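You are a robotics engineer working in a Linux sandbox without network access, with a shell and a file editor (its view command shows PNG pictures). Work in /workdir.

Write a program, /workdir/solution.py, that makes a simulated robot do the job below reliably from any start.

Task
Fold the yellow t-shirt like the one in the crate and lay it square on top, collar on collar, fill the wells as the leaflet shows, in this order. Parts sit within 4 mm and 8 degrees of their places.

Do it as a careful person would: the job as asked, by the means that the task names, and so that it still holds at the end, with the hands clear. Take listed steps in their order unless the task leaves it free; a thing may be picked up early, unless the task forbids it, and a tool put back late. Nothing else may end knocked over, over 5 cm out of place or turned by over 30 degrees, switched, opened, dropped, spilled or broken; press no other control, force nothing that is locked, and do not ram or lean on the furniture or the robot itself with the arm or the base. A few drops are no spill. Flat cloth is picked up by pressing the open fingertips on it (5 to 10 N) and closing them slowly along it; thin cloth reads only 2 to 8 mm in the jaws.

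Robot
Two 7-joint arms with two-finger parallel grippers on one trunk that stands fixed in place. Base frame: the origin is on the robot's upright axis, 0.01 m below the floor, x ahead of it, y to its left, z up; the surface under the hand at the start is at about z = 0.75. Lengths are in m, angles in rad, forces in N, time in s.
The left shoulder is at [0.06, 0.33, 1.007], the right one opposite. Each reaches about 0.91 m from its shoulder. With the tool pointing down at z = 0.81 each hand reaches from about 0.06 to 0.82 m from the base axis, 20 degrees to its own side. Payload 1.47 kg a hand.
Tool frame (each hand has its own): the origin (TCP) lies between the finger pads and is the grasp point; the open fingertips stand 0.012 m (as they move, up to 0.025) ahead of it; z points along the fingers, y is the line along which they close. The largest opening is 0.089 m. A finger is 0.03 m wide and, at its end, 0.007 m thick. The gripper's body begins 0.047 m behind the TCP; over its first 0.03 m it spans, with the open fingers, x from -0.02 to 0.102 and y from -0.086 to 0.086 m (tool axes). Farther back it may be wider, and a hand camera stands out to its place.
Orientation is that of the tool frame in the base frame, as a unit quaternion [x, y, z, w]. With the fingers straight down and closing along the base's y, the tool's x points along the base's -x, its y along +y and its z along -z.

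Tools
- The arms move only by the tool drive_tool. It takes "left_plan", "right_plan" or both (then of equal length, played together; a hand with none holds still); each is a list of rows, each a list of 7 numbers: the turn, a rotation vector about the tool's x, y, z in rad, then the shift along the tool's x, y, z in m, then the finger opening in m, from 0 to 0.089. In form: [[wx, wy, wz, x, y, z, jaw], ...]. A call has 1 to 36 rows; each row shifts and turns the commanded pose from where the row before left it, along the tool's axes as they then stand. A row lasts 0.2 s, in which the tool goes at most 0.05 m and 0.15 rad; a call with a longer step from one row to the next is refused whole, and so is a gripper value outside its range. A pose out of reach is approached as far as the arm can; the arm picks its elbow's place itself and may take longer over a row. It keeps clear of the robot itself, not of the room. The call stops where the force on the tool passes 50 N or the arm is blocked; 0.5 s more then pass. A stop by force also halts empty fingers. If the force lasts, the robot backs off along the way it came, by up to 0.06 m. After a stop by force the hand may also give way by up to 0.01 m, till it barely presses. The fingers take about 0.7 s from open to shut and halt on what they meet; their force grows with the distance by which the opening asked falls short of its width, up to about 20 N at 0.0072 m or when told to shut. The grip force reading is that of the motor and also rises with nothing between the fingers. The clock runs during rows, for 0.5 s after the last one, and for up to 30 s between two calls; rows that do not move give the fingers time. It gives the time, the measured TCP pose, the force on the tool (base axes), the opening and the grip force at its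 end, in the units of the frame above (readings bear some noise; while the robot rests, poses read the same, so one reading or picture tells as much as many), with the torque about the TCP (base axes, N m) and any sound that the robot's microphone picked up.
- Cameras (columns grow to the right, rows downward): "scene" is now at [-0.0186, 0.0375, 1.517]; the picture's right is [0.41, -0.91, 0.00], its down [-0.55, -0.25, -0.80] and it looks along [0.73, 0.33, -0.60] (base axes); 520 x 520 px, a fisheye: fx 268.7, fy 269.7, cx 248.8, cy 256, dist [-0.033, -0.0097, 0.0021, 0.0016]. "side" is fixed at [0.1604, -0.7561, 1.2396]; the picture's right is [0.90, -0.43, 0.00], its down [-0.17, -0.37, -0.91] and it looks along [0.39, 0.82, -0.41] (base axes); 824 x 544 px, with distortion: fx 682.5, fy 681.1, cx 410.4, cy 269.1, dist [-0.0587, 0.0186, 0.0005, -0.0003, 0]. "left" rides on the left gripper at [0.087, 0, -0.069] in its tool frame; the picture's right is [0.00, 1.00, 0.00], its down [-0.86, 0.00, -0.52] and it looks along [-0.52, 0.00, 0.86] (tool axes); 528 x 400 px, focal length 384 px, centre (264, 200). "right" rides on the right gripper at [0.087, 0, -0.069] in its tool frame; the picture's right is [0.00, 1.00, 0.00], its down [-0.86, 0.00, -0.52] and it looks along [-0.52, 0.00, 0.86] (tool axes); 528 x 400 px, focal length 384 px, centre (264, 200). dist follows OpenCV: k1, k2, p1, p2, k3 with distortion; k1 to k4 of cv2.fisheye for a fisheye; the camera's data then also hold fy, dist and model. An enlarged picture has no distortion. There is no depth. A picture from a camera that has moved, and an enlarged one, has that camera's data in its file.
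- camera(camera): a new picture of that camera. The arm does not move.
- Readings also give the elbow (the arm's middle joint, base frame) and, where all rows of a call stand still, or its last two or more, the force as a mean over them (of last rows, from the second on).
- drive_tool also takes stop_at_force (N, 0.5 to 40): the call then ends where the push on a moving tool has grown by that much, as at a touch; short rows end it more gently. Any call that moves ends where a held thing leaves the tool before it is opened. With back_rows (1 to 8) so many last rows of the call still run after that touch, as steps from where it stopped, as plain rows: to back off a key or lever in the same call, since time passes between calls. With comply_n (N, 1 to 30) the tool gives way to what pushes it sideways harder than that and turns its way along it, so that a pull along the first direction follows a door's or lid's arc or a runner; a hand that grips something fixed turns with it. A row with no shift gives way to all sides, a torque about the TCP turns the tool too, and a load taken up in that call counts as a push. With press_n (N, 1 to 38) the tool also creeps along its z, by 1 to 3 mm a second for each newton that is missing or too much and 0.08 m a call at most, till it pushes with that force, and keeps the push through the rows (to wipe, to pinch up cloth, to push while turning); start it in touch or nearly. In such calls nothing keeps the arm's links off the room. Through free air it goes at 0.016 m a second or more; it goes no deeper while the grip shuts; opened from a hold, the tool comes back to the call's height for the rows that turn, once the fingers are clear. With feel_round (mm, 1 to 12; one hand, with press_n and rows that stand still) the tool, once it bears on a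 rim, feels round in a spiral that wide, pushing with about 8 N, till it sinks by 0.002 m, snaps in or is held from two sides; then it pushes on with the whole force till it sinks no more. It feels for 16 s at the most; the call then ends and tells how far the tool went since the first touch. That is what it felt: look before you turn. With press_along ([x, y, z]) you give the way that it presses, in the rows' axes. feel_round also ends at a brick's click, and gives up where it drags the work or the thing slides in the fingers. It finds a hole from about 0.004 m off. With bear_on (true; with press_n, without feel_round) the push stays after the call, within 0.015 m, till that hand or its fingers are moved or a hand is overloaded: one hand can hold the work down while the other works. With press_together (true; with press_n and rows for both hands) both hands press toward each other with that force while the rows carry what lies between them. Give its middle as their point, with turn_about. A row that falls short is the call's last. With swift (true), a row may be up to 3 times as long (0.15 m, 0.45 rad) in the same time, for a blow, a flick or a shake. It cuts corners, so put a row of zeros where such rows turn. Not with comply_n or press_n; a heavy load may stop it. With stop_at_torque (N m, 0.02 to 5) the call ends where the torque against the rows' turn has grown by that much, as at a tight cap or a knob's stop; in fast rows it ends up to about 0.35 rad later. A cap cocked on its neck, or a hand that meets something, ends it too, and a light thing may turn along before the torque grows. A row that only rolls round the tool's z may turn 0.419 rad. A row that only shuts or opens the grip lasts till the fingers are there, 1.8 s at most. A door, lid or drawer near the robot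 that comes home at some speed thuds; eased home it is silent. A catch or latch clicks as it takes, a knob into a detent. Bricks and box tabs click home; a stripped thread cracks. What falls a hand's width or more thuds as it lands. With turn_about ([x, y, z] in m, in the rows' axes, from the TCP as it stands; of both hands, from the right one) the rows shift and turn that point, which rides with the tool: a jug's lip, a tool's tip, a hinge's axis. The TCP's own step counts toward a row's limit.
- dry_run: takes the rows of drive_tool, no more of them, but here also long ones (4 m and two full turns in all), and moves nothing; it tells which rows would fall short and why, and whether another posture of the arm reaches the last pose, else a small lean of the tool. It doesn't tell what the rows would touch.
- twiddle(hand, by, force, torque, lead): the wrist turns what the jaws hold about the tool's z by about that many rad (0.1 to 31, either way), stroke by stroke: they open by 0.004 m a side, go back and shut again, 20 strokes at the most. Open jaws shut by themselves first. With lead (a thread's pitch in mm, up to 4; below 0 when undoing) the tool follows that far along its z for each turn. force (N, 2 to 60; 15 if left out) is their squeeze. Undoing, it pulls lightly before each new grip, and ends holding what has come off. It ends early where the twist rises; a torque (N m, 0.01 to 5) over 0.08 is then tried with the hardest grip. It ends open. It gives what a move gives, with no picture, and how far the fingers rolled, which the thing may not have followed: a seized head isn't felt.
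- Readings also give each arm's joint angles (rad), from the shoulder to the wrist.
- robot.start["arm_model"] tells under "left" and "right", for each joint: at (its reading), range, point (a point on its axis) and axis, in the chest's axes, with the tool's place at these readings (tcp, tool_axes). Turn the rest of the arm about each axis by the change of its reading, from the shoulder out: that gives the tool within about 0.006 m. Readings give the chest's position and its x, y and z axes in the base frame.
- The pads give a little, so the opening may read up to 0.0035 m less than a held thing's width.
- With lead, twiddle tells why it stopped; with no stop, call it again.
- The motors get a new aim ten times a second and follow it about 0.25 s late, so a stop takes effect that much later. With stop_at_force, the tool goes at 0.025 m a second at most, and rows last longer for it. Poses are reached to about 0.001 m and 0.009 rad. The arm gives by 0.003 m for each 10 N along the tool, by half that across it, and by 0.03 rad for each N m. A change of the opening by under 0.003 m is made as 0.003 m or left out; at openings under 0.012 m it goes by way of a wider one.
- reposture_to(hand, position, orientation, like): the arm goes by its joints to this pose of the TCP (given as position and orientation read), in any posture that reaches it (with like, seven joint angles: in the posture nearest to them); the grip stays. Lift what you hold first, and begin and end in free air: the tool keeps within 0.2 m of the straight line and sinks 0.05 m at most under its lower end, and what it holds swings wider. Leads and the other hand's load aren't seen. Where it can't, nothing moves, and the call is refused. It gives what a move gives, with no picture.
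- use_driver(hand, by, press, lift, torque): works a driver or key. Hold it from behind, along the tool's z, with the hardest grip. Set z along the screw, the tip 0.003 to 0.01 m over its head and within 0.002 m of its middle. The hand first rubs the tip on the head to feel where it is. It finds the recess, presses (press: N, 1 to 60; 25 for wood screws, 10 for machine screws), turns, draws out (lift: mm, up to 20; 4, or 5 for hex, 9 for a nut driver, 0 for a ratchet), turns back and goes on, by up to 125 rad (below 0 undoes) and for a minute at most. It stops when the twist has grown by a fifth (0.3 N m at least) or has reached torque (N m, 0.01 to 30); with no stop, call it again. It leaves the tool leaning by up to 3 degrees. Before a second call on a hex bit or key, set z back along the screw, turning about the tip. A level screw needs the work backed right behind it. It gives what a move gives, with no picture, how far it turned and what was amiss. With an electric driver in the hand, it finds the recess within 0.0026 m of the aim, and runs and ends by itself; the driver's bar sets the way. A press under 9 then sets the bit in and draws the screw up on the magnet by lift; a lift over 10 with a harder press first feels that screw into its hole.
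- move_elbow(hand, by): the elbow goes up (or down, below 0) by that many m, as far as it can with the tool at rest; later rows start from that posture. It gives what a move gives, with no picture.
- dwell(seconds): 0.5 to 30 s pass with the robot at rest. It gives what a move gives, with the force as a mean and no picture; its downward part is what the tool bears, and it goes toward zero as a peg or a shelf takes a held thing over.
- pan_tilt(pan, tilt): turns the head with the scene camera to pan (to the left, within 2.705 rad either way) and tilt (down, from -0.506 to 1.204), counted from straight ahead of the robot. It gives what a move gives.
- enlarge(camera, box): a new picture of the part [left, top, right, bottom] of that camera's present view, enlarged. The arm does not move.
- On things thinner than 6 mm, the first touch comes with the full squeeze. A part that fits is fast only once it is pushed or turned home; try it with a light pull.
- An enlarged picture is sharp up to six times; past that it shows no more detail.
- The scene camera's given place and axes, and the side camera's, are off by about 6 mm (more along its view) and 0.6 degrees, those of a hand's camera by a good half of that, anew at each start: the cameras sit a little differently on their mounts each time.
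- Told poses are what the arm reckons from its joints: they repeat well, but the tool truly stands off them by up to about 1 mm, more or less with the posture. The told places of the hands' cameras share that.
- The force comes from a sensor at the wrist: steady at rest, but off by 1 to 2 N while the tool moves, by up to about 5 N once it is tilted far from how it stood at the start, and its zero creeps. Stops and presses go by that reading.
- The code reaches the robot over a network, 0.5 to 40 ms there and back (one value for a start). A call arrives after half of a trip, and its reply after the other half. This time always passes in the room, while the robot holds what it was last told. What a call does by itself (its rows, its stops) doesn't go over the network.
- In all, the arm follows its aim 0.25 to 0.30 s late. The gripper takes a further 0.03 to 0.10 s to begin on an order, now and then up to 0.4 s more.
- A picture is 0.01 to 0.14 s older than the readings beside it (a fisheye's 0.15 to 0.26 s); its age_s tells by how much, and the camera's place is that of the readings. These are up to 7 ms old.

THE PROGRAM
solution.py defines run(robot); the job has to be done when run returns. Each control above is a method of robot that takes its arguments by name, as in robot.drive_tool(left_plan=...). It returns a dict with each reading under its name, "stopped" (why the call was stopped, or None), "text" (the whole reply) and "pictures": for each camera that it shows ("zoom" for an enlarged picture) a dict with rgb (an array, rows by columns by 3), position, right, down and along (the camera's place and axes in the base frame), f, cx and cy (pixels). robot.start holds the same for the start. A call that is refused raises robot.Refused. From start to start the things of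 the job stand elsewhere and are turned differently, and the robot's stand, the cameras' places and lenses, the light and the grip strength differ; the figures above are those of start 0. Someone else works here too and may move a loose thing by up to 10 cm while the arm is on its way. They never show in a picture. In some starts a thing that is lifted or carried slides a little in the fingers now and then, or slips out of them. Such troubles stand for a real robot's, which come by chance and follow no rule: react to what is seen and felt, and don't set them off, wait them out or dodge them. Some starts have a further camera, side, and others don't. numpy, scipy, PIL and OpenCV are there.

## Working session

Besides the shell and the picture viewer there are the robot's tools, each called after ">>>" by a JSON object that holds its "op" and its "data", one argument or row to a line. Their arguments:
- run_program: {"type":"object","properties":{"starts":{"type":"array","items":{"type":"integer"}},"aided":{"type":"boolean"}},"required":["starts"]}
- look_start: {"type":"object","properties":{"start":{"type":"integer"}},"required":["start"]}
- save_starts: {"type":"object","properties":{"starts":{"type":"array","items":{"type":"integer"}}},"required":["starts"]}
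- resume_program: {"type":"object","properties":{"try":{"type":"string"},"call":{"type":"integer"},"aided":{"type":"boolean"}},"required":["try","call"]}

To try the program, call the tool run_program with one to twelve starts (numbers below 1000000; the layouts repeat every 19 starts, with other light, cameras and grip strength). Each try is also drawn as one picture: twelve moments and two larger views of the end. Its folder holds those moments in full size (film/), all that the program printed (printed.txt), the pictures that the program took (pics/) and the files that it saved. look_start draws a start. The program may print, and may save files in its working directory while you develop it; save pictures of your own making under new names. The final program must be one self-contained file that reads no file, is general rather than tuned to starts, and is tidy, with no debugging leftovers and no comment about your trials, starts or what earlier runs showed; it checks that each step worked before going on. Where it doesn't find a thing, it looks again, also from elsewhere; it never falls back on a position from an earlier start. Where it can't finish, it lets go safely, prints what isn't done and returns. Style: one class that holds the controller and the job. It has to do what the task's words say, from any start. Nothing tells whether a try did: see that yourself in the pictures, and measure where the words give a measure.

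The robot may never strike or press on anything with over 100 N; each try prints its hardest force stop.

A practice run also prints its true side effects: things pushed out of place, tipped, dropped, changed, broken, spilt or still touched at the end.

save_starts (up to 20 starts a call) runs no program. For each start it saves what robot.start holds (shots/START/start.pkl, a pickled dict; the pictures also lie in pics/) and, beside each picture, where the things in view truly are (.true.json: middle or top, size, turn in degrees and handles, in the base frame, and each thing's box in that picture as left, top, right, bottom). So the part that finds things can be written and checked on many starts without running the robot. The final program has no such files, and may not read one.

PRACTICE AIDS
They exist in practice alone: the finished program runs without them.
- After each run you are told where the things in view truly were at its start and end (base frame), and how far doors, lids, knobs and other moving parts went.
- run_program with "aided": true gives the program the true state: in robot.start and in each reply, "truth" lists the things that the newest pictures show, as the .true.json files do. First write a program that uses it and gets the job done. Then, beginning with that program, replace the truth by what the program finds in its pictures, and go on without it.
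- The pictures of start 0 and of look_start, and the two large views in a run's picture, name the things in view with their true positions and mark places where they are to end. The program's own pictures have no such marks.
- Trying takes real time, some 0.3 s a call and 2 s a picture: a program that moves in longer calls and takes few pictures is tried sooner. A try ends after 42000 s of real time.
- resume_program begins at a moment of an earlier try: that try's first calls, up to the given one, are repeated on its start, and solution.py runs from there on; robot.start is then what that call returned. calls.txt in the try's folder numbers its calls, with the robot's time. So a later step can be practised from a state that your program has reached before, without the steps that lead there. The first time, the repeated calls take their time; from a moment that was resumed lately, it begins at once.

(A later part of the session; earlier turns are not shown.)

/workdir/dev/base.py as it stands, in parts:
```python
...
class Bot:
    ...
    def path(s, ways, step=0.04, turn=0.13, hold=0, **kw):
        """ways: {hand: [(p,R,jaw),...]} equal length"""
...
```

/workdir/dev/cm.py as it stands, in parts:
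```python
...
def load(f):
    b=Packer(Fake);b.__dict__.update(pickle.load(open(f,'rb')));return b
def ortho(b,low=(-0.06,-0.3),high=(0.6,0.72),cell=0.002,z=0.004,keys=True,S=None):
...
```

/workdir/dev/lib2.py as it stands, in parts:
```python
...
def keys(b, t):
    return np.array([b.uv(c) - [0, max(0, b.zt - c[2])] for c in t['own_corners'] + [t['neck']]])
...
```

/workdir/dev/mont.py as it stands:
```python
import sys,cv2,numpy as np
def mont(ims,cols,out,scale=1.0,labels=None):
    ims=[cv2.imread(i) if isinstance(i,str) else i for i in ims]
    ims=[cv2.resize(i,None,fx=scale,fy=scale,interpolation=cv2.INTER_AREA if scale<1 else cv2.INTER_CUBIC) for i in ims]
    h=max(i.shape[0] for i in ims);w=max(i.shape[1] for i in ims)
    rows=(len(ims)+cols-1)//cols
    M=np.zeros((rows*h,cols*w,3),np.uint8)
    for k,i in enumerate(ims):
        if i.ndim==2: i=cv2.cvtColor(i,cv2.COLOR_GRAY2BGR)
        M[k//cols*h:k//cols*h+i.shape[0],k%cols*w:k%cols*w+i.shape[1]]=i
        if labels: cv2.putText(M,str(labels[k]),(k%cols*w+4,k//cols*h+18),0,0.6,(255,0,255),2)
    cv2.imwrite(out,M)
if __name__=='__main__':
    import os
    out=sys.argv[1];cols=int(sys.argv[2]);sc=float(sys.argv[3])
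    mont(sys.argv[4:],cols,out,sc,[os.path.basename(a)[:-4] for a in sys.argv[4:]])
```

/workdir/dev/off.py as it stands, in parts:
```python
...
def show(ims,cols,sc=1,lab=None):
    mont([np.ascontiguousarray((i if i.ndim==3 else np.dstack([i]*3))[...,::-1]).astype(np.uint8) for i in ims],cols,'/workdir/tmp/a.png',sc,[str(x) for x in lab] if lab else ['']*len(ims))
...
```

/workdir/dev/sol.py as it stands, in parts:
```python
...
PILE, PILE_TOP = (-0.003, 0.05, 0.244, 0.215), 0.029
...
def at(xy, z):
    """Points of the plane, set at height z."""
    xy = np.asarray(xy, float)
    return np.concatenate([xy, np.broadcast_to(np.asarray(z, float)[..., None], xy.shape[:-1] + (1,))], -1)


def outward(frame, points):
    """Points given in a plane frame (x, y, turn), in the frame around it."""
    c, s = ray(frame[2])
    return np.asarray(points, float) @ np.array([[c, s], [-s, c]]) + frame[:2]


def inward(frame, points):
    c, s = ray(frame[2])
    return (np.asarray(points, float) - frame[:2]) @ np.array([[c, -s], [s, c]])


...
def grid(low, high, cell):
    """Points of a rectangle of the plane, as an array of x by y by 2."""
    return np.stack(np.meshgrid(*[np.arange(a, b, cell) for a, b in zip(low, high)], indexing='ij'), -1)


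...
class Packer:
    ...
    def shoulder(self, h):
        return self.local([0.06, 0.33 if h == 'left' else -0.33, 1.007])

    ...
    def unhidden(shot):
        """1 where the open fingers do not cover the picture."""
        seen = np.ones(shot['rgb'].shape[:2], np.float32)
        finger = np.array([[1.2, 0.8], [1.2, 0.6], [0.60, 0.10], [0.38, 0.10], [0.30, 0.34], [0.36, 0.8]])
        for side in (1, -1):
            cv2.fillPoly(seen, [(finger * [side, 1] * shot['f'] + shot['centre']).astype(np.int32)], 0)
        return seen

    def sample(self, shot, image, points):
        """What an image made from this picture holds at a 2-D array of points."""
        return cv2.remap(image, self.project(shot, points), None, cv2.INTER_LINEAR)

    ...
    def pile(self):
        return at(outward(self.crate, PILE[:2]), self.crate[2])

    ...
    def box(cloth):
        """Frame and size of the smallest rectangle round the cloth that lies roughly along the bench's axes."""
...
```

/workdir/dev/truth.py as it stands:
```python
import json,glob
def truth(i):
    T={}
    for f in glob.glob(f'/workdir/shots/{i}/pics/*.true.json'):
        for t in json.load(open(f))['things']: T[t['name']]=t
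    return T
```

View /workdir/tmp/a.png

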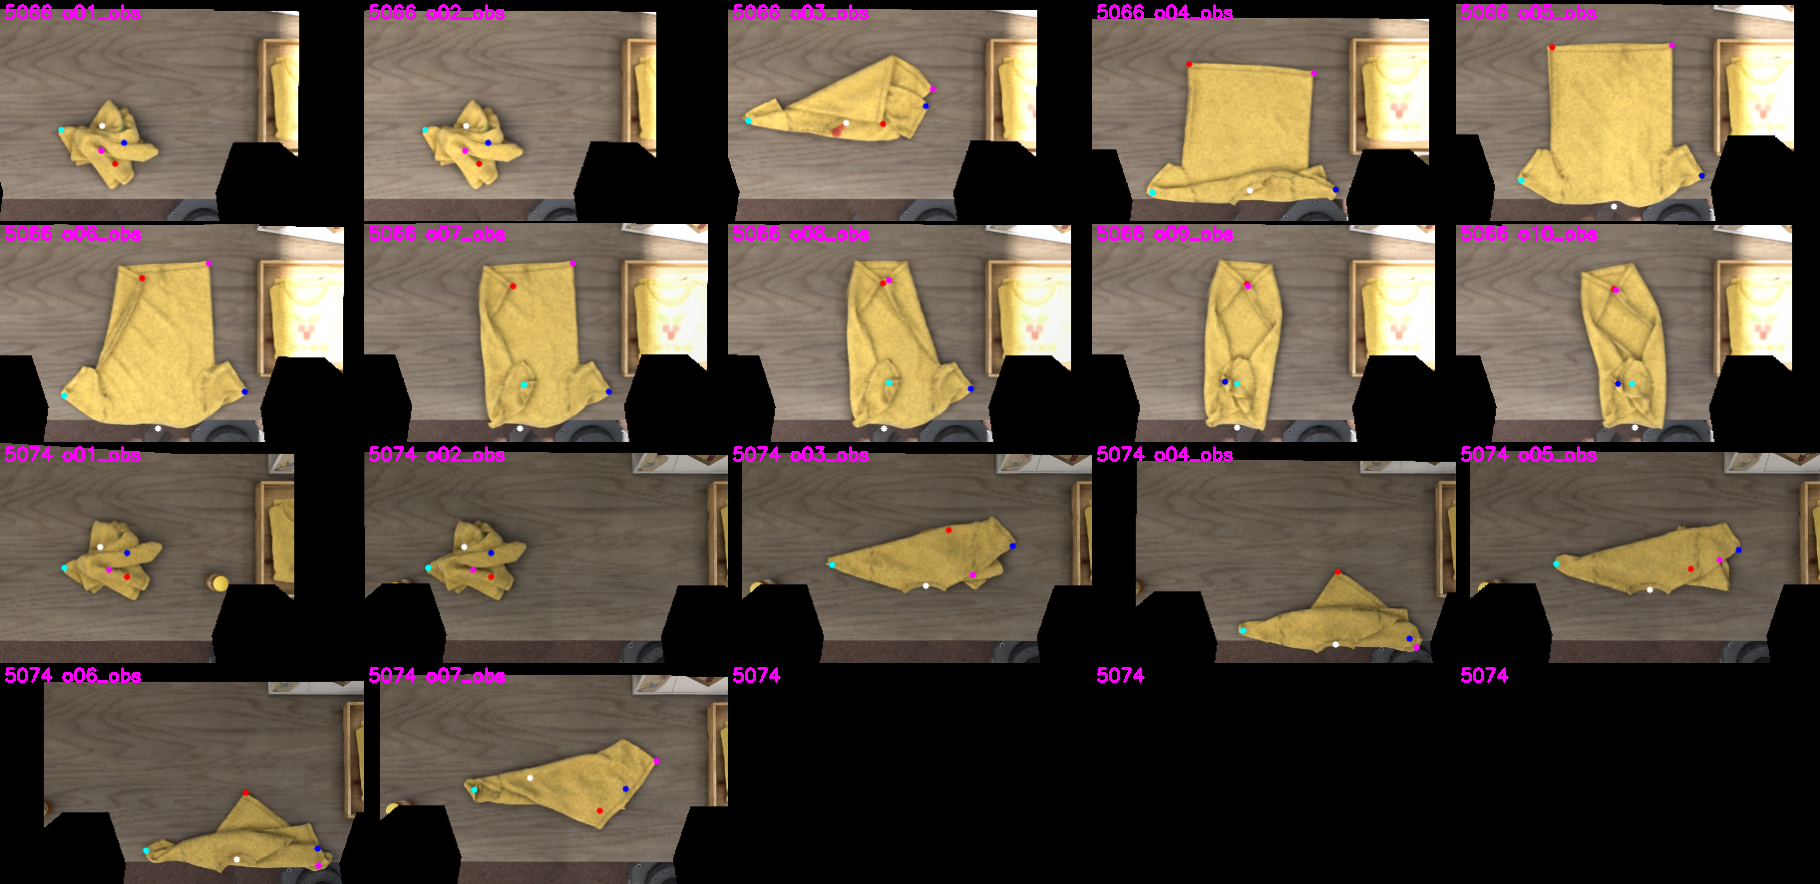

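```bash
cd /workdir && cat > dev/pairs.py <<'E'
import sys,glob,re;sys.path.insert(0,'/workdir/dev')
from cm import *
ims=[];lab=[];ok=0
for run in sys.argv[1].split(','):
  for d in sorted(glob.glob(f'/workdir/runs/{run}_start*')):
    F=sorted(glob.glob(d+'/o[0-9][0-9]*_obs.pkl'),key=lambda f:int(f.split('/')[-1][1:].split('_')[0]))
    try: L=open(d+'/log.txt').read().splitlines()
    except: continue
    n=-1;pend=False;pin=None
    for l in L:
        if "pinch {'left'" in l and 'right' in l: pin=eval(l.split('pinch ')[1])
        if ' span ' in l: pend=l.split()[2]
        if 'TRUE obs' in l:
            n+=1
            if pend and n<len(F):
                op=float(l.split(']] ')[1].split()[0])
                if op<float(sys.argv[2]):
                    for k in (n-1,n):
                        b=load(F[k]);y=b.line or 0.31
                        low=np.array((-0.08,y-0.36))
                        im=ortho(b,low,(0.5,y+0.44),0.0035)
                        if k<n and pin:
                            for v in pin.values():
                                i=((v[0]-low)/0.0035).astype(int);cv2.drawMarker(im,(int(im.shape[1]-1-i[1]),int(im.shape[0]-1-i[0])),(0,0,0),cv2.MARKER_CROSS,9,1)
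                        ims.append(im[:165,:228]);lab.append(f"{run}_{d.split('start')[-1]} {k} {pend if k==n else ''}")
                else: ok+=1
            pend=False
print(ok,len(ims)//2)
a=int(sys.argv[3]) if len(sys.argv)>3 else 0
show(ims[a:a+56],8,1,lab[a:a+56])
E
python dev/pairs.py 026,029,035,037,038,043 0.7
```

```text
50 22
```

View /workdir/tmp/a.png

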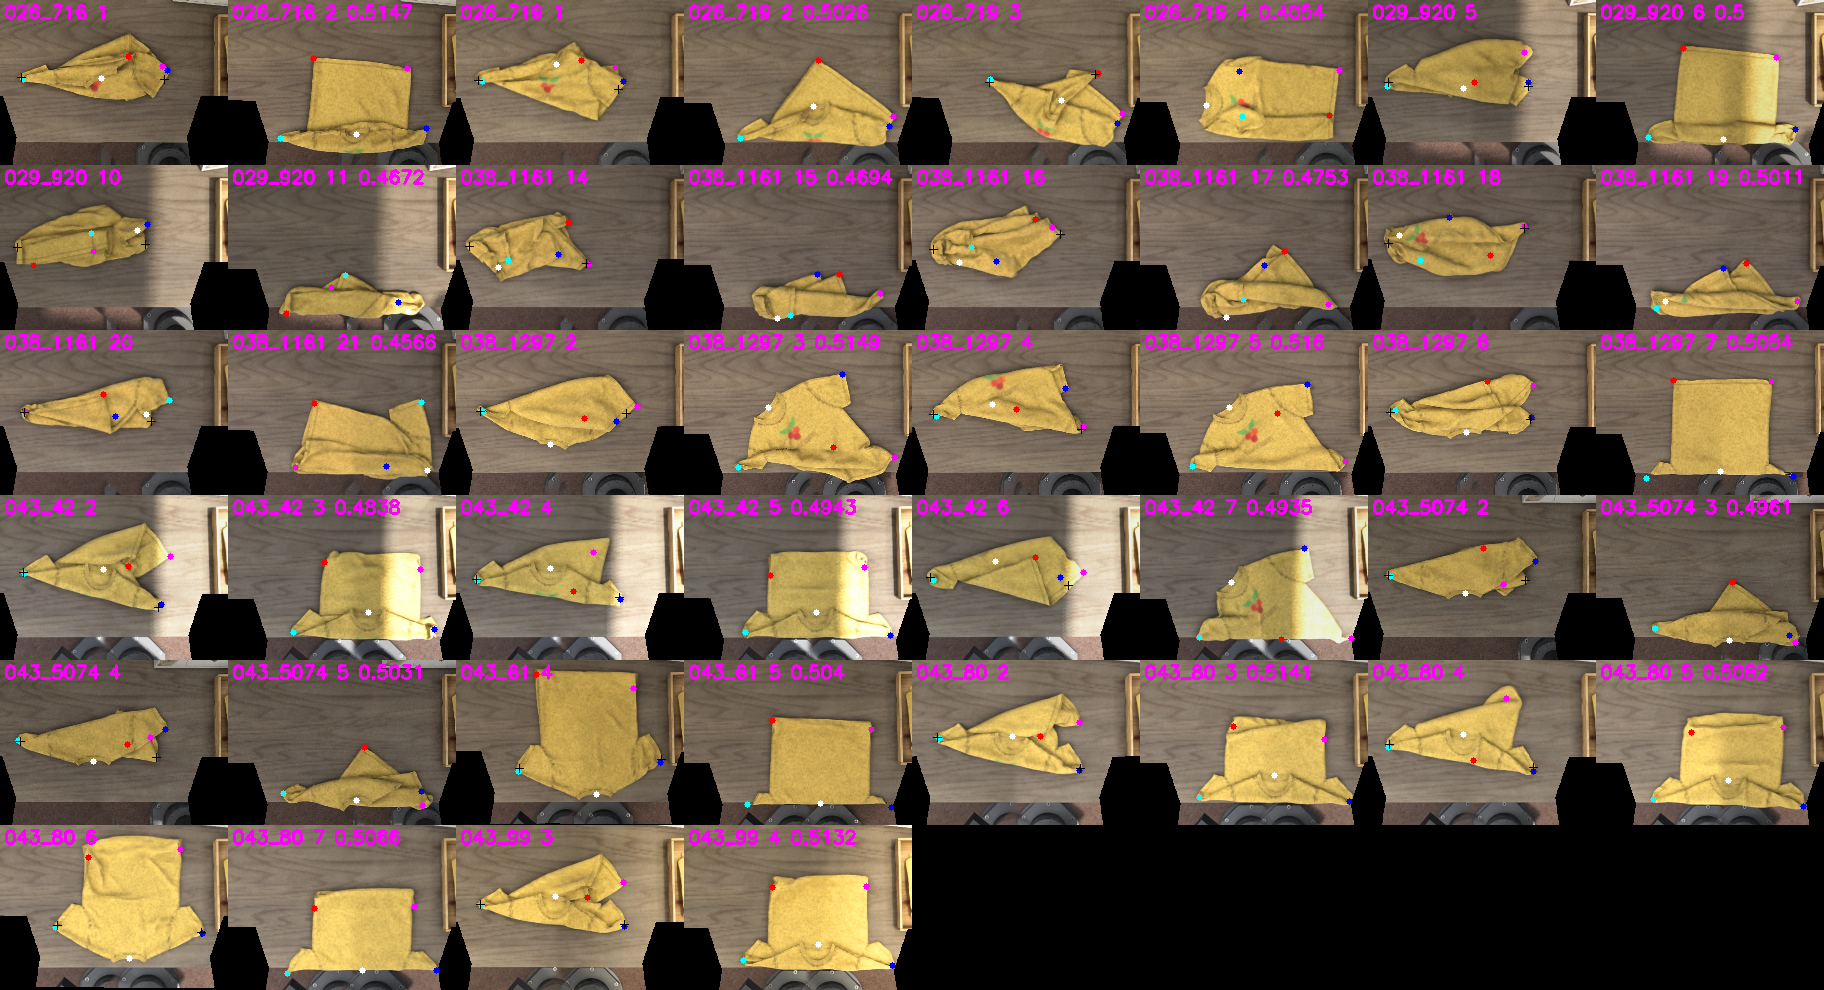

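```bash
cd /workdir && tail -n 14 runs/043_start5075/log.txt | cut -c1-250; tail -n 12 runs/043_start5075/calls.txt | cut -c1-300; grep -n "Trying\|MOVED\|ROUND" runs/043_start5075/log.txt | cut -c1-200; ls runs/043_start5075 | head -30; grep -l "left the tool\|slipped" runs/0[2-4]*/log.txt | while read f; do echo $f; grep -A1 -E "left the tool|slipped" $f | cut -c1-200 | head -4; done
```

```text
[434] lead [([-0.0, -0.0, -0.004], 0.0028, [0.0, 0.6, -0.1, 1.9, 0.1, 0.7, 0.0])]
[446] TRUE obs 19min [[412, 299, 20], [417, 259, 32], [133, 350, 26], [133, 275, 17], [4, 299, 1]] 0.48 top 0.037
[446] STRIP 0.466 0.1958
[452] touch left [ 0.0004 -0.0008  0.0047] 1.8
[464] TRUE obs 21min [[410, 226, 21], [411, 184, 31], [156, 326, 26], [136, 253, 17], [16, 309, 1]] 0.48 top 0.042
[470] touch left [0.0005 0.0001 0.0062] 2.3
[482] TRUE obs 22min [[411, 225, 21], [412, 181, 30], [148, 284, 24], [133, 207, 15], [12, 255, 1]] 0.48 top 0.038
[491] touch left [ 0.0008 -0.001   0.0045] 1.9
[493] touch right [0.0003 0.0002 0.004 ] 1.9
[495] pinch {'left': ([0.02, 0.323], [1.54, -0.0], 0.0008), 'right': ([0.016, 0.173], [-1.6, -0.0], 0.0059)}
   AT [('work', 1606), ('work', 1562), ('persist', 1490), ('pack_shirt', 1534), ('fold_in_half', 1410), ('lead', 1182), ('move', 275)]
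[496] TRUE trouble 23min [[344, 197, 21], [342, 156, 31], [62, 283, 25], [58, 200, 14], [-57, 245, 4]] 0.47 top 0.042
Stopped: stopped in row 3 (left hand): the held thing left the tool; the commanded pose is now the measured one
Not packed: shirt, coffee tin, honey jar, nut tin, soap carton
356 495.9 s camera
357 497.1 s drive_tool
358 498.2 s drive_tool
359 499.0 s drive_tool
360 500.6 s drive_tool
361 506.6 s drive_tool
362 508.1 s drive_tool
363 509.2 s drive_tool
364 510.6 s drive_tool
365 511.3 s drive_tool
366 514.6 s reposture_to
367 515.8 s drive_tool
7:Trying again: the honey jar is not in the fingers
10:[136] MOVED honey jar [ 0.0758 -0.0309  0.032 ] [0.0743 0.0423 0.    ] 0
11:[136] MOVED honey jar [ 0.0758 -0.0309  0.032 ] [0.0743 0.0423 0.    ] 0
c02_trouble.png
c14_trouble.png
calls.txt
film
film.png
log.txt
o01_obs.pkl
o03_obs.pkl
o04_obs.pkl
o05_obs.pkl
o06_obs.pkl
o07_obs.pkl
o08_obs.pkl
o09_obs.pkl
o10_obs.pkl
o11_obs.pkl
o12_obs.pkl
o13_obs.pkl
pics
printed.txt
solution.py
runs/021_start108/log.txt
Trying again: stopped in row 4 (right hand): the held thing left the tool; the commanded pose is now the measured one
[284] well honey jar [0. 0. 0.] 0.7321
runs/025_start470/log.txt
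Trying again: stopped in row 6 (right hand): the held thing left the tool; the commanded pose is now the measured one
[164] TRUE obs 2min [[136, 345, 5], [142, 398, 1], [199, 359, 0], [120, 522, 7], [199, 437, 1]] 0.2 top 0.0804
runs/026_start648/log.txt
Trying again: stopped in row 5 (right hand): the held thing left the tool; the commanded pose is now the measured one
[171] top honey jar 0.7971
runs/029_start739/log.txt
Trying again: stopped in row 5 (right hand): the held thing left the tool; the commanded pose is now the measured one
   AT [('persist', 1236), ('fill', 1292), ('move_part', 760), ('carry', 692), ('go', 275), ('move', 265)]
runs/029_start784/log.txt
Trying again: stopped in row 8 (right hand): the held thing left the tool; the commanded pose is now the measured one
   AT [('persist', 1236), ('fill', 1292), ('move_part', 760), ('carry', 692), ('go', 275), ('move', 265)]
runs/029_start785/log.txt
Trying again: stopped in row 5 (right hand): the held thing left the tool; the commanded pose is now the measured one
   AT [('persist', 1236), ('fill', 1292), ('move_part', 760), ('carry', 692), ('go', 275), ('move', 265)]
runs/035_start1141/log.txt
Trying again: stopped in row 5 (right hand): the held thing left the tool; the commanded pose is now the measured one
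   AT [('persist', 1248), ('make_room', 1287), ('move_part', 760), ('carry', 692), ('go', 275), ('move', 265)]
--
Trying again: stopped in row 7 (left hand): the held thing left the tool; the commanded pose is now the measured one
runs/036_start1007/log.txt
Trying again: stopped in row 5 (right hand): the held thing left the tool; the commanded pose is now the measured one
   AT [('persist', 1378), ('fill_wells', 1430), ('move_part', 885), ('carry', 1495), ('go', 277), ('move', 267)]
runs/036_start1008/log.txt
Trying again: stopped in row 8 (left hand): the held thing left the tool; the commanded pose is now the measured one
   AT [('persist', 1378), ('fill_wells', 1430), ('move_part', 885), ('carry', 1489), ('carry', 776), ('go', 277), ('move', 267)]
runs/036_start1012/log.txt
Trying again: stopped in row 5 (right hand): the held thing left the tool; the commanded pose is now the measured one
   AT [('persist', 1378), ('fill_wells', 1430), ('move_part', 885), ('carry', 1489), ('carry', 776), ('go', 277), ('move', 267)]
--
Trying again: stopped in row 5 (right hand): the held thing left the tool; the commanded pose is now the measured one
runs/038_start1206/log.txt
Trying again: stopped in row 5 (right hand): the held thing left the tool; the commanded pose is now the measured one
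   AT [('persist', 1426), ('fill_wells', 1488), ('move_part', 909), ('carry', 788), ('go', 279), ('move', 269)]
runs/043_start5075/log.txt
Stopped: stopped in row 3 (left hand): the held thing left the tool; the commanded pose is now the measured one
Not packed: shirt, coffee tin, honey jar, nut tin, soap carton
```

```bash
cd /workdir && cat dev/end.py; cat dev/off.py; python - <<'E'
import glob,re,collections
W=collections.Counter()
for f in glob.glob('runs/0[34]*/log.txt'):
    for l in open(f):
        if ' pinch {' in l:
            for h,v in eval(l.split('pinch ')[1]).items(): W[round(v[2]*2000)/2]+=1
print(sorted(W.items()))
E
python - <<'E'
import json
for t in json.load(open('/workdir/shots/0/pics/000_scene.true.json')):
    if 'shirt' in t['name'] or 'pile' in t['name']: print(t)
E
```

```text
import sys;sys.path.insert(0,'/workdir/dev')
from cm import *
ims=[];lab=[]
for d in sys.argv[1:]:
  for d in sorted(glob.glob(f'/workdir/runs/{d}')):
    for f in glob.glob(d+'/c00_hang.png'): ims.append(cv2.resize(cv2.imread(f)[...,::-1],(340,340)));lab.append('')
    for f in sorted(glob.glob(d+'/o*end.pkl')):
        b=load(f);c=0.001;XY=grid([-0.17,-0.17],[0.17,0.17],c)[::-1,::-1]
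        im=np.ascontiguousarray(b.sample(b.shots[0],b.shots[0]['rgb'],at(outward(b.pile(),XY),0.04)))
        cv2.rectangle(im,(170-108,170-122),(170+107,170+122),(0,0,255),1);ims.append(im);lab.append(d.split('/')[-1].replace('start',''))
show(ims,4,1,lab)
import sys,json,glob,pickle,os;sys.path.insert(0,'/workdir/dev')
os.system('cd /workdir; cat src/[0-9]*.py > dev/sol.py')
from sol import *
from mont import mont
np.set_printoptions(precision=4,suppress=True,linewidth=170)
class Fake: start={}
def shot(f):
    d=json.load(open(f[:-4]+'.json'))
    return dict(hand=f[:-4].split('_')[-1],rgb=cv2.imread(f)[...,::-1].copy(),f=d['f'],position=np.array(d['position']),centre=np.array([d['cx'],d['cy']])-0.5,axes=np.array([d['right'],d['down'],d['along']]).T,n=int(f.split('/')[-1].split('_')[0]))
def shots(run):
    return sorted([shot(f) for f in glob.glob(f'/workdir/runs/{run}/pics/*t.png') if '/000_' not in f],key=lambda s:s['n'])
def show(ims,cols,sc=1,lab=None):
    mont([np.ascontiguousarray((i if i.ndim==3 else np.dstack([i]*3))[...,::-1]).astype(np.uint8) for i in ims],cols,'/workdir/tmp/a.png',sc,[str(x) for x in lab] if lab else ['']*len(ims))
from truth import truth
def cal17(s):
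    D=pickle.load(open(f'/workdir/runs/017_start{s}/d.pkl','rb'));b=Packer(Fake);F=D['F'];T=truth(s);Z=[]
    for h in HANDS:
        t = outward(F, [-0.15, -0.08] if h == 'right' else [-0.15, 0.25]); sh = b.shoulder(h)[:2]; t = sh + unit(t - sh) * min(norm(t - sh), 0.62)
        Z.append(b.calibrate(h,D[h],t))
    b.origin[2]+=np.mean(Z)
    return b,D,T,Z
def cal20(s):
    D=pickle.load(open(f'/workdir/runs/020_start{s}/d.pkl','rb'));b=Packer(Fake);F=D['F'];T=truth(s if s!=101 else 6)
    b.origin[:2] = outward(F, [-0.28, 0.185]); b.axes = Rotation.from_euler('z', F[2])
    Z=[b.calibrate(h,D[h],D['t'+h]) for h in HANDS]
    b.origin[2]+=np.mean(Z)
    return b,D,T,Z
def old(f):
    d=pickle.load(open(f,'rb'));b=Packer(Fake);b.origin=np.array([*d['o'],d['zt']]);b.axes=Rotation.from_euler('z',d['a']);b.crate=np.array([.29,-.185,0])
    S=[dict(hand='left',rgb=np.ascontiguousarray(p['rgb']),f=p['f'],position=np.array(p['position']),centre=np.array([p['cx'],p['cy']])-0.5,axes=np.array([p['right'],p['down'],p['along']]).T) for p in d['pics']]
    return b,S,b.local(d['truth']['own_corners']+[d['truth']['neck']])[:,:2]
[(0.0, 5), (1.0, 1), (1.5, 2), (2.0, 21), (2.5, 67), (3.0, 82), (3.5, 50), (4.0, 35), (4.5, 15), (5.0, 14), (5.5, 10), (6.0, 8), (6.5, 8), (7.0, 16), (7.5, 6), (8.0, 12), (8.5, 12), (9.0, 14), (9.5, 5), (10.0, 2), (10.5, 4), (11.0, 1), (11.5, 1), (12.0, 1)]Traceback (most recent call last):
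  File "<stdin>", line 3, in <module>
TypeError: string indices must be integers, not 'str'
```

```bash
cd /workdir && cat > dev/trio.py <<'E'
import sys,glob,re;sys.path.insert(0,'/workdir/dev')
from cm import *
ims=[];lab=[];cell=float(sys.argv[3]) if len(sys.argv)>3 else 0.0018
def view(b,frame,hx,hy,z):
    XY=outward(frame,grid((-hx,-hy),(hx,hy),cell));tot=0;cnt=0
    for s in b.shots:
        w=b.sample(s,cv2.distanceTransform(np.pad(b.unhidden(s)[1:-1,1:-1],1).astype(np.uint8),cv2.DIST_L2,3),at(XY,z))**10
        tot=tot+w[...,None].astype(float)*b.sample(s,s['rgb'],at(XY,z));cnt=cnt+w.astype(float)
    im=np.ascontiguousarray((tot/np.maximum(cnt,1e-9)[...,None]).astype(np.uint8))
    if hasattr(b,'keys'):
        for k,c in zip(inward(frame,b.keys[:,:2]),[(255,0,0),(255,0,255),(0,0,255),(0,255,255),(255,255,255)]):
            i=((k+(hx,hy))/cell).astype(int);cv2.circle(im,(int(i[1]),int(i[0])),2,c,-1)
    r=[((np.array([hy,hx])+s*np.array(PILE[:1:-1])/2)/cell).astype(int).tolist() for s in(-1,1)]
    cv2.rectangle(im,*r,(0,255,0),1)
    return np.ascontiguousarray(im[::-1,::-1])
for pat in sys.argv[1].split(','):
  for d in sorted(glob.glob(f'/workdir/runs/{pat}')):
    F=sorted(glob.glob(d+'/o[0-9][0-9]*_*.pkl'),key=lambda f:int(f.split('/')[-1][1:].split('_')[0]))
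    E=[i for i,f in enumerate(F) if 'end' in f]
    if not E: continue
    b=load(F[E[0]-1]);fr,_=b.box(b.bench[b.cloth]);a=view(b,fr,0.16,0.14,0.015)
    b=load(F[E[0]]);e=view(b,b.pile(),0.16,0.14,0.043)
    ims.append(np.hstack([a,e]));lab.append(d.split('/')[-1].replace('start',''))
show(ims,int(sys.argv[2]),1,lab)
E
python dev/trio.py '035_*,038_*,043_*' 6
```

```text
(no output)
```

View /workdir/tmp/a.png

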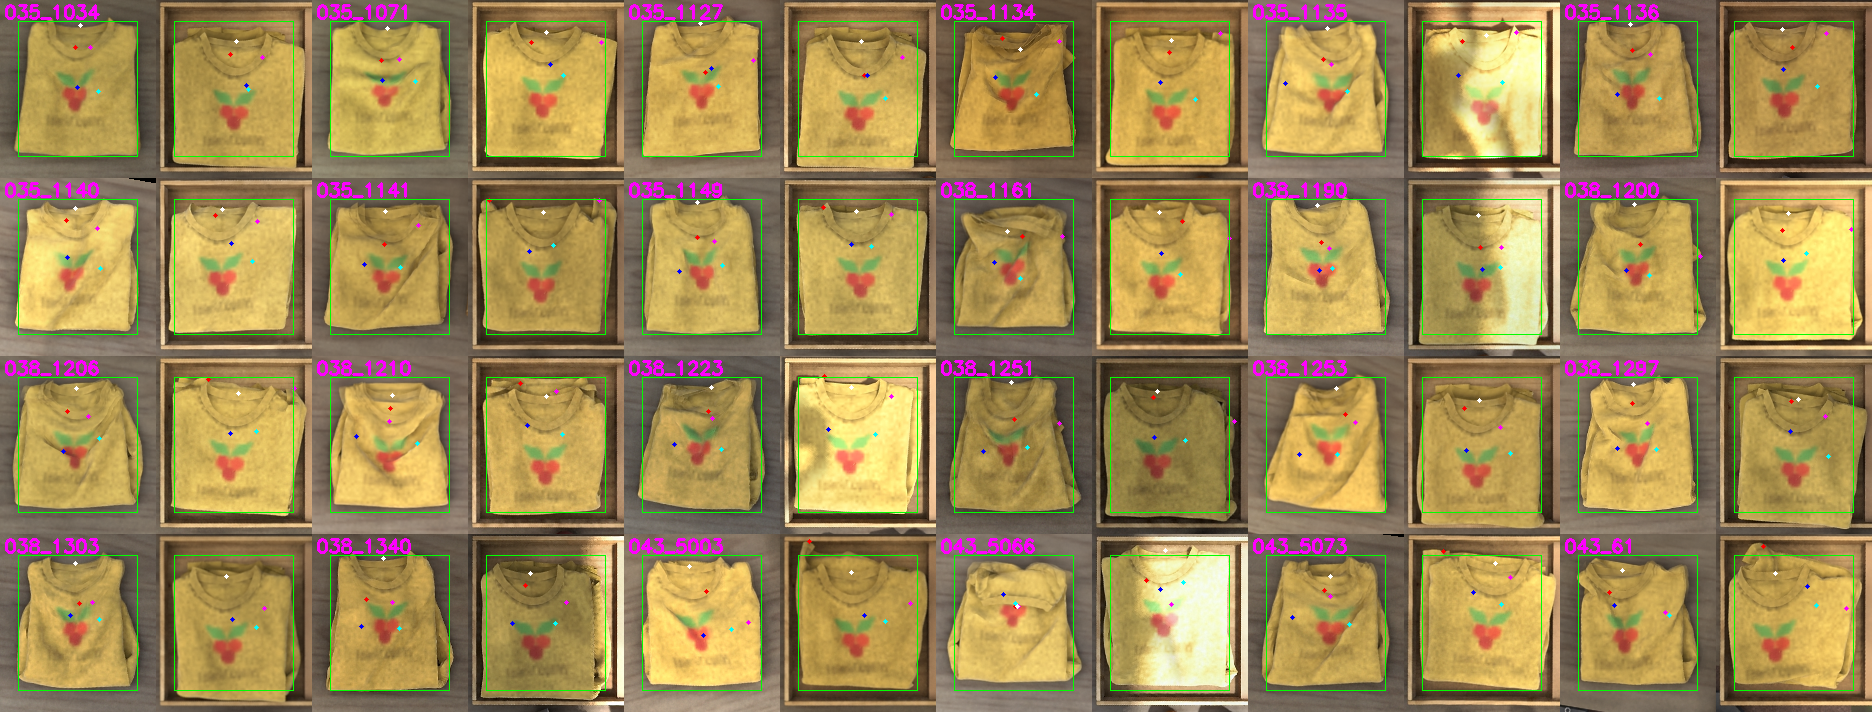

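```bash
cd /workdir && cat > tmp/t.py <<'E'
import sys,glob;sys.path.insert(0,'/workdir/dev')
from cm import *
for s in (5003,61,5061):
    d=f'/workdir/runs/043_start{s}'
    b=load(sorted(glob.glob(d+'/o*.pkl'))[-1])
    print(s,b.shoulder('left'),b.shoulder('right'),b.parts,b.berths)
E
python tmp/t.py; tail -n 12 runs/043_start5061/log.txt | cut -c1-220; grep -E "grip|AT" runs/043_start5003/log.txt runs/043_start61/log.txt | cut -c1-220; cat dev/geo.py dev/plan.py; grep -h FIT runs/03[58]*/log.txt runs/043*/log.txt | sed 's/\[ */ /g' | awk '$3>0.42{printf "%s ", $3}'
```

```text
5003 [-0.4017  0.6978  0.2768] [-0.3795  0.0382  0.2768] {'coffee tin': array([ 0.063, -0.248,  0.   ]), 'soap carton': array([ 0.0779, -0.1651,  0.8714]), 'honey jar': array([ 0.06, -0.34,  0.  ]), 'nut tin': array([ 0.076 , -0.4528,  0.    ])} [array([ 0.2838, -0.2014, -0.0006]), array([ 0.2838, -0.2014, -0.0006]), array([ 0.2839,  0.0586, -0.0006]), array([ 0.2039,  0.0586, -0.0006])]
61 [-0.2235  0.2519  0.261 ] [-0.644  -0.2568  0.261 ] {'nut tin': array([0.29, 0.61, 0.  ]), 'coffee tin': array([0.08, 0.61, 0.  ]), 'honey jar': array([0.11, 0.7 , 0.  ]), 'soap carton': array([0.2 , 0.66, 0.  ])} [array([ 0.285 , -0.1811,  0.0051]), array([ 0.2862, -0.4311,  0.0051]), array([ 0.2862, -0.4311,  0.0051]), array([ 0.0862, -0.4322,  0.0051])]
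5061 [-0.4517  0.273   0.2735] [-0.4803 -0.3864  0.2735] {'honey jar': array([0.1152, 0.0787, 0.    ]), 'coffee tin': array([ 0.0486, -0.3028,  0.    ]), 'soap carton': array([ 0.0693, -0.2261,  1.7714]), 'nut tin': array([ 0.0676, -0.4508,  0.    ])} [array([ 0.2838, -0.1942,  0.0006]), array([ 0.2839, -0.3742,  0.0006]), array([ 0.2839, -0.3742,  0.0006]), array([ 0.1239, -0.3743,  0.0006])]
Trying again: there is no way to grip the nut tin
   AT [('persist', 1490), ('make_room', 1525), ('move_part', 908), ('plan_grip', 748)]
[293] TRUE trouble 4min [[204, 421, 5], [241, 460, 2], [265, 396, 1], [295, 573, 7], [311, 459, 2]] 0.2 top 0.0795
[332] TRUE obs 5min [[204, 421, 5], [241, 460, 2], [265, 396, 1], [295, 573, 7], [311, 459, 2]] 0.2 top 0.0795
Trying again: there is no way to grip the nut tin
   AT [('persist', 1490), ('make_room', 1525), ('move_part', 908), ('plan_grip', 748)]
[332] TRUE trouble 5min [[204, 421, 5], [241, 460, 2], [265, 396, 1], [295, 573, 7], [311, 459, 2]] 0.2 top 0.0795
[370] TRUE obs 6min [[204, 421, 5], [241, 460, 2], [265, 396, 1], [295, 573, 7], [311, 459, 2]] 0.2 top 0.0795
   AT [('work', 1606), ('work', 1561), ('persist', 1490), ('make_room', 1525), ('move_part', 908), ('plan_grip', 748)]
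[370] TRUE trouble 6min [[204, 421, 5], [241, 460, 2], [265, 396, 1], [295, 573, 7], [311, 459, 2]] 0.2 top 0.0795
Stopped: there is no way to grip the nut tin
Not packed: shirt, coffee tin, honey jar, nut tin, soap carton
runs/043_start5003/log.txt:[131] grip honey jar right [ 0. -0. -1.] 0.0437 16.6
runs/043_start5003/log.txt:[766] grip coffee tin right [-0. -0. -1.] 0.0522 16.5
runs/043_start5003/log.txt:[820] grip honey jar right [ 0.1405 -0.1405 -0.9801] 0.0437 15.9
runs/043_start5003/log.txt:[875] grip nut tin right [ 0.2754 -0.2754 -0.9211] 0.056 17.0
runs/043_start5003/log.txt:Trying again: there is no way to grip the soap carton
runs/043_start5003/log.txt:   AT [('persist', 1490), ('fill_wells', 1552), ('move_part', 908), ('plan_grip', 748)]
runs/043_start5003/log.txt:Trying again: there is no way to grip the soap carton
runs/043_start5003/log.txt:   AT [('persist', 1490), ('fill_wells', 1552), ('move_part', 908), ('plan_grip', 748)]
runs/043_start5003/log.txt:Trying again: there is no way to grip the soap carton
runs/043_start5003/log.txt:   AT [('persist', 1490), ('fill_wells', 1552), ('move_part', 908), ('plan_grip', 748)]
runs/043_start5003/log.txt:Trying again: there is no way to grip the soap carton
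runs/043_start5003/log.txt:   AT [('persist', 1490), ('fill_wells', 1552), ('move_part', 908), ('plan_grip', 748)]
runs/043_start5003/log.txt:Trying again: there is no way to grip the soap carton
runs/043_start5003/log.txt:   AT [('persist', 1490), ('fill_wells', 1552), ('move_part', 908), ('plan_grip', 748)]
runs/043_start5003/log.txt:Trying again: there is no way to grip the soap carton
runs/043_start5003/log.txt:   AT [('persist', 1490), ('fill_wells', 1552), ('move_part', 908), ('plan_grip', 748)]
runs/043_start5003/log.txt:Trying again: there is no way to grip the soap carton
runs/043_start5003/log.txt:   AT [('persist', 1490), ('fill_wells', 1552), ('move_part', 908), ('plan_grip', 748)]
runs/043_start5003/log.txt:Trying again: there is no way to grip the soap carton
runs/043_start5003/log.txt:   AT [('persist', 1490), ('fill_wells', 1552), ('move_part', 908), ('plan_grip', 748)]
runs/043_start5003/log.txt:Trying again: there is no way to grip the soap carton
runs/043_start5003/log.txt:   AT [('persist', 1490), ('fill_wells', 1552), ('move_part', 908), ('plan_grip', 748)]
runs/043_start5003/log.txt:Trying again: there is no way to grip the soap carton
runs/043_start5003/log.txt:   AT [('persist', 1490), ('fill_wells', 1552), ('move_part', 908), ('plan_grip', 748)]
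runs/043_start5003/log.txt:Trying again: there is no way to grip the soap carton
runs/043_start5003/log.txt:   AT [('persist', 1490), ('fill_wells', 1552), ('move_part', 908), ('plan_grip', 748)]
runs/043_start5003/log.txt:Trying again: there is no way to grip the soap carton
runs/043_start5003/log.txt:   AT [('persist', 1490), ('fill_wells', 1552), ('move_part', 908), ('plan_grip', 748)]
runs/043_start5003/log.txt:Trying again: there is no way to grip the soap carton
runs/043_start5003/log.txt:   AT [('persist', 1490), ('fill_wells', 1552), ('move_part', 908), ('plan_grip', 748)]
runs/043_start5003/log.txt:   AT [('work', 1606), ('work', 1565), ('persist', 1490), ('fill_wells', 1552), ('move_part', 908), ('plan_grip', 748)]
runs/043_start5003/log.txt:Stopped: there is no way to grip the soap carton
runs/043_start61/log.txt:[140] grip coffee tin left [ 0.2823 -0.489  -0.8253] 0.052 15.8
runs/043_start61/log.txt:[187] grip nut tin left [-0. -0. -1.] 0.0556 16.4
runs/043_start61/log.txt:[229] grip soap carton left [ 0. -0. -1.] 0.0281 17.1
runs/043_start61/log.txt:[269] grip honey jar left [-0. -0. -1.] 0.0435 16.6
runs/043_start61/log.txt:[1039] grip coffee tin left [ 0. -0. -1.] 0.052 15.8
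runs/043_start61/log.txt:[1107] grip honey jar left [ 0.0993  0.1721 -0.9801] 0.0435 16.2
runs/043_start61/log.txt:[1172] grip nut tin left [ 0.3372  0.1947 -0.9211] 0.0556 16.4
runs/043_start61/log.txt:Trying again: there is no way to grip the soap carton
runs/043_start61/log.txt:   AT [('persist', 1490), ('fill_wells', 1552), ('move_part', 908), ('plan_grip', 748)]
runs/043_start61/log.txt:Trying again: there is no way to grip the soap carton
runs/043_start61/log.txt:   AT [('persist', 1490), ('fill_wells', 1552), ('move_part', 908), ('plan_grip', 748)]
runs/043_start61/log.txt:Trying again: there is no way to grip the soap carton
runs/043_start61/log.txt:   AT [('persist', 1490), ('fill_wells', 1552), ('move_part', 908), ('plan_grip', 748)]
runs/043_start61/log.txt:Trying again: there is no way to grip the soap carton
runs/043_start61/log.txt:   AT [('persist', 1490), ('fill_wells', 1552), ('move_part', 908), ('plan_grip', 748)]
runs/043_start61/log.txt:Trying again: there is no way to grip the soap carton
runs/043_start61/log.txt:   AT [('persist', 1490), ('fill_wells', 1552), ('move_part', 908), ('plan_grip', 748)]
runs/043_start61/log.txt:Trying again: there is no way to grip the soap carton
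runs/043_start61/log.txt:   AT [('persist', 1490), ('fill_wells', 1552), ('move_part', 908), ('plan_grip', 748)]
runs/043_start61/log.txt:Trying again: there is no way to grip the soap carton
runs/043_start61/log.txt:   AT [('persist', 1490), ('fill_wells', 1552), ('move_part', 908), ('plan_grip', 748)]
runs/043_start61/log.txt:Trying again: there is no way to grip the soap carton
runs/043_start61/log.txt:   AT [('persist', 1490), ('fill_wells', 1552), ('move_part', 908), ('plan_grip', 748)]
runs/043_start61/log.txt:Trying again: there is no way to grip the soap carton
runs/043_start61/log.txt:   AT [('persist', 1490), ('fill_wells', 1552), ('move_part', 908), ('plan_grip', 748)]
runs/043_start61/log.txt:Trying again: there is no way to grip the soap carton
runs/043_start61/log.txt:   AT [('persist', 1490), ('fill_wells', 1552), ('move_part', 908), ('plan_grip', 748)]
runs/043_start61/log.txt:Trying again: there is no way to grip the soap carton
runs/043_start61/log.txt:   AT [('persist', 1490), ('fill_wells', 1552), ('move_part', 908), ('plan_grip', 748)]
runs/043_start61/log.txt:Trying again: there is no way to grip the soap carton
runs/043_start61/log.txt:   AT [('persist', 1490), ('fill_wells', 1552), ('move_part', 908), ('plan_grip', 748)]
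runs/043_start61/log.txt:Trying again: there is no way to grip the soap carton
runs/043_start61/log.txt:   AT [('persist', 1490), ('fill_wells', 1552), ('move_part', 908), ('plan_grip', 748)]
runs/043_start61/log.txt:   AT [('work', 1606), ('work', 1565), ('persist', 1490), ('fill_wells', 1552), ('move_part', 908), ('plan_grip', 748)]
runs/043_start61/log.txt:Stopped: there is no way to grip the soap carton
import sys;sys.path.insert(0,'/workdir/dev')
from off import *
def world(s):
    T={}
    for f in glob.glob(f'/workdir/shots/{s}/pics/*.true.json'):
        for t in json.load(open(f))['things']: T[t['name']]=t
    if 'gift crate' not in T: return None
    c=T['gift crate'];a=wrap(np.radians(c['yaw'])+np.pi/2,np.pi)
    b=Packer(type('R',(),dict(start=pickle.load(open(f'/workdir/shots/{s}/start.pkl','rb')))));b.origin[2]=c['foot_top_z'][0]
    b.rebase(at(outward(at(c['centre'][:2],a),[-0.28,0.1855]),a));b.crate=np.array([0.28,-0.1855,0])
    b.parts={n:at(b.local(T[n]['centre'])[:2],np.radians(T[n]['yaw'])-a) for n in PARTS if n in T}
    b.heap=b.local(T['yellow t-shirt']['centre'])[:2] if 'yellow t-shirt' in T else None
    return b
if __name__=='__main__':
  for s in sorted(map(int,os.listdir('/workdir/shots')),key=lambda s:(s%19,s)):
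    if s%19 in (0,1,4,6,9,17):
        b=world(s)
        if b: print(s%19,s,round(b.axes.as_rotvec()[2],2),*[(100*b.shoulder(h)[:2]).astype(int) for h in HANDS],'|',*[(100*p[:2]).astype(int) for p in b.parts.values()],b.heap)
import sys;sys.path.insert(0,'/workdir/dev')
from geo import *
from cm import load
seen=set()
for s in sorted(map(int,os.listdir('/workdir/shots')),key=lambda s:(s%19,s)):
    b=world(s)
    if b and (s%19,round(b.shoulder("left")[1]/.05),round(b.shoulder("left")[0]/.05)) not in seen and len(b.parts)==4:
        seen.add((s%19,round(b.shoulder("left")[1]/.05),round(b.shoulder("left")[0]/.05)));print('\n',s%19,end=' ');b.note=lambda *w:print(np.round(w[1:],2),end='');b.plan_bench();b.cloth=norm(b.bench-b.heap)<0.11
        for name in sorted(b.parts, key=lambda name: b.parts[name][1]):
            if b.intrusion(name, b.parts[name][:2]) > 0:
                g=b.free_spot(name,b.parts[name][:2])
                try: pl=b.plan_grip(name,g,0.0)[0][0]
                except Exception as e: pl=e
                print(' ',name[0],*(100*g[:2]).astype(int),pl,end='');b.parts[name]=g
0.4618 0.4628 0.4271 0.4634 0.4599 0.4537 0.4531 0.4622 0.4618 0.4572 0.4527 0.4606 0.4552 0.4631 0.4601 0.4601 0.4551 0.4645 0.4565 0.4598 0.4589 4.495e-01 0.4551 0.4608 0.4365 0.4655 0.4596 0.4609 0.4579 0.4548 0.4641 
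```

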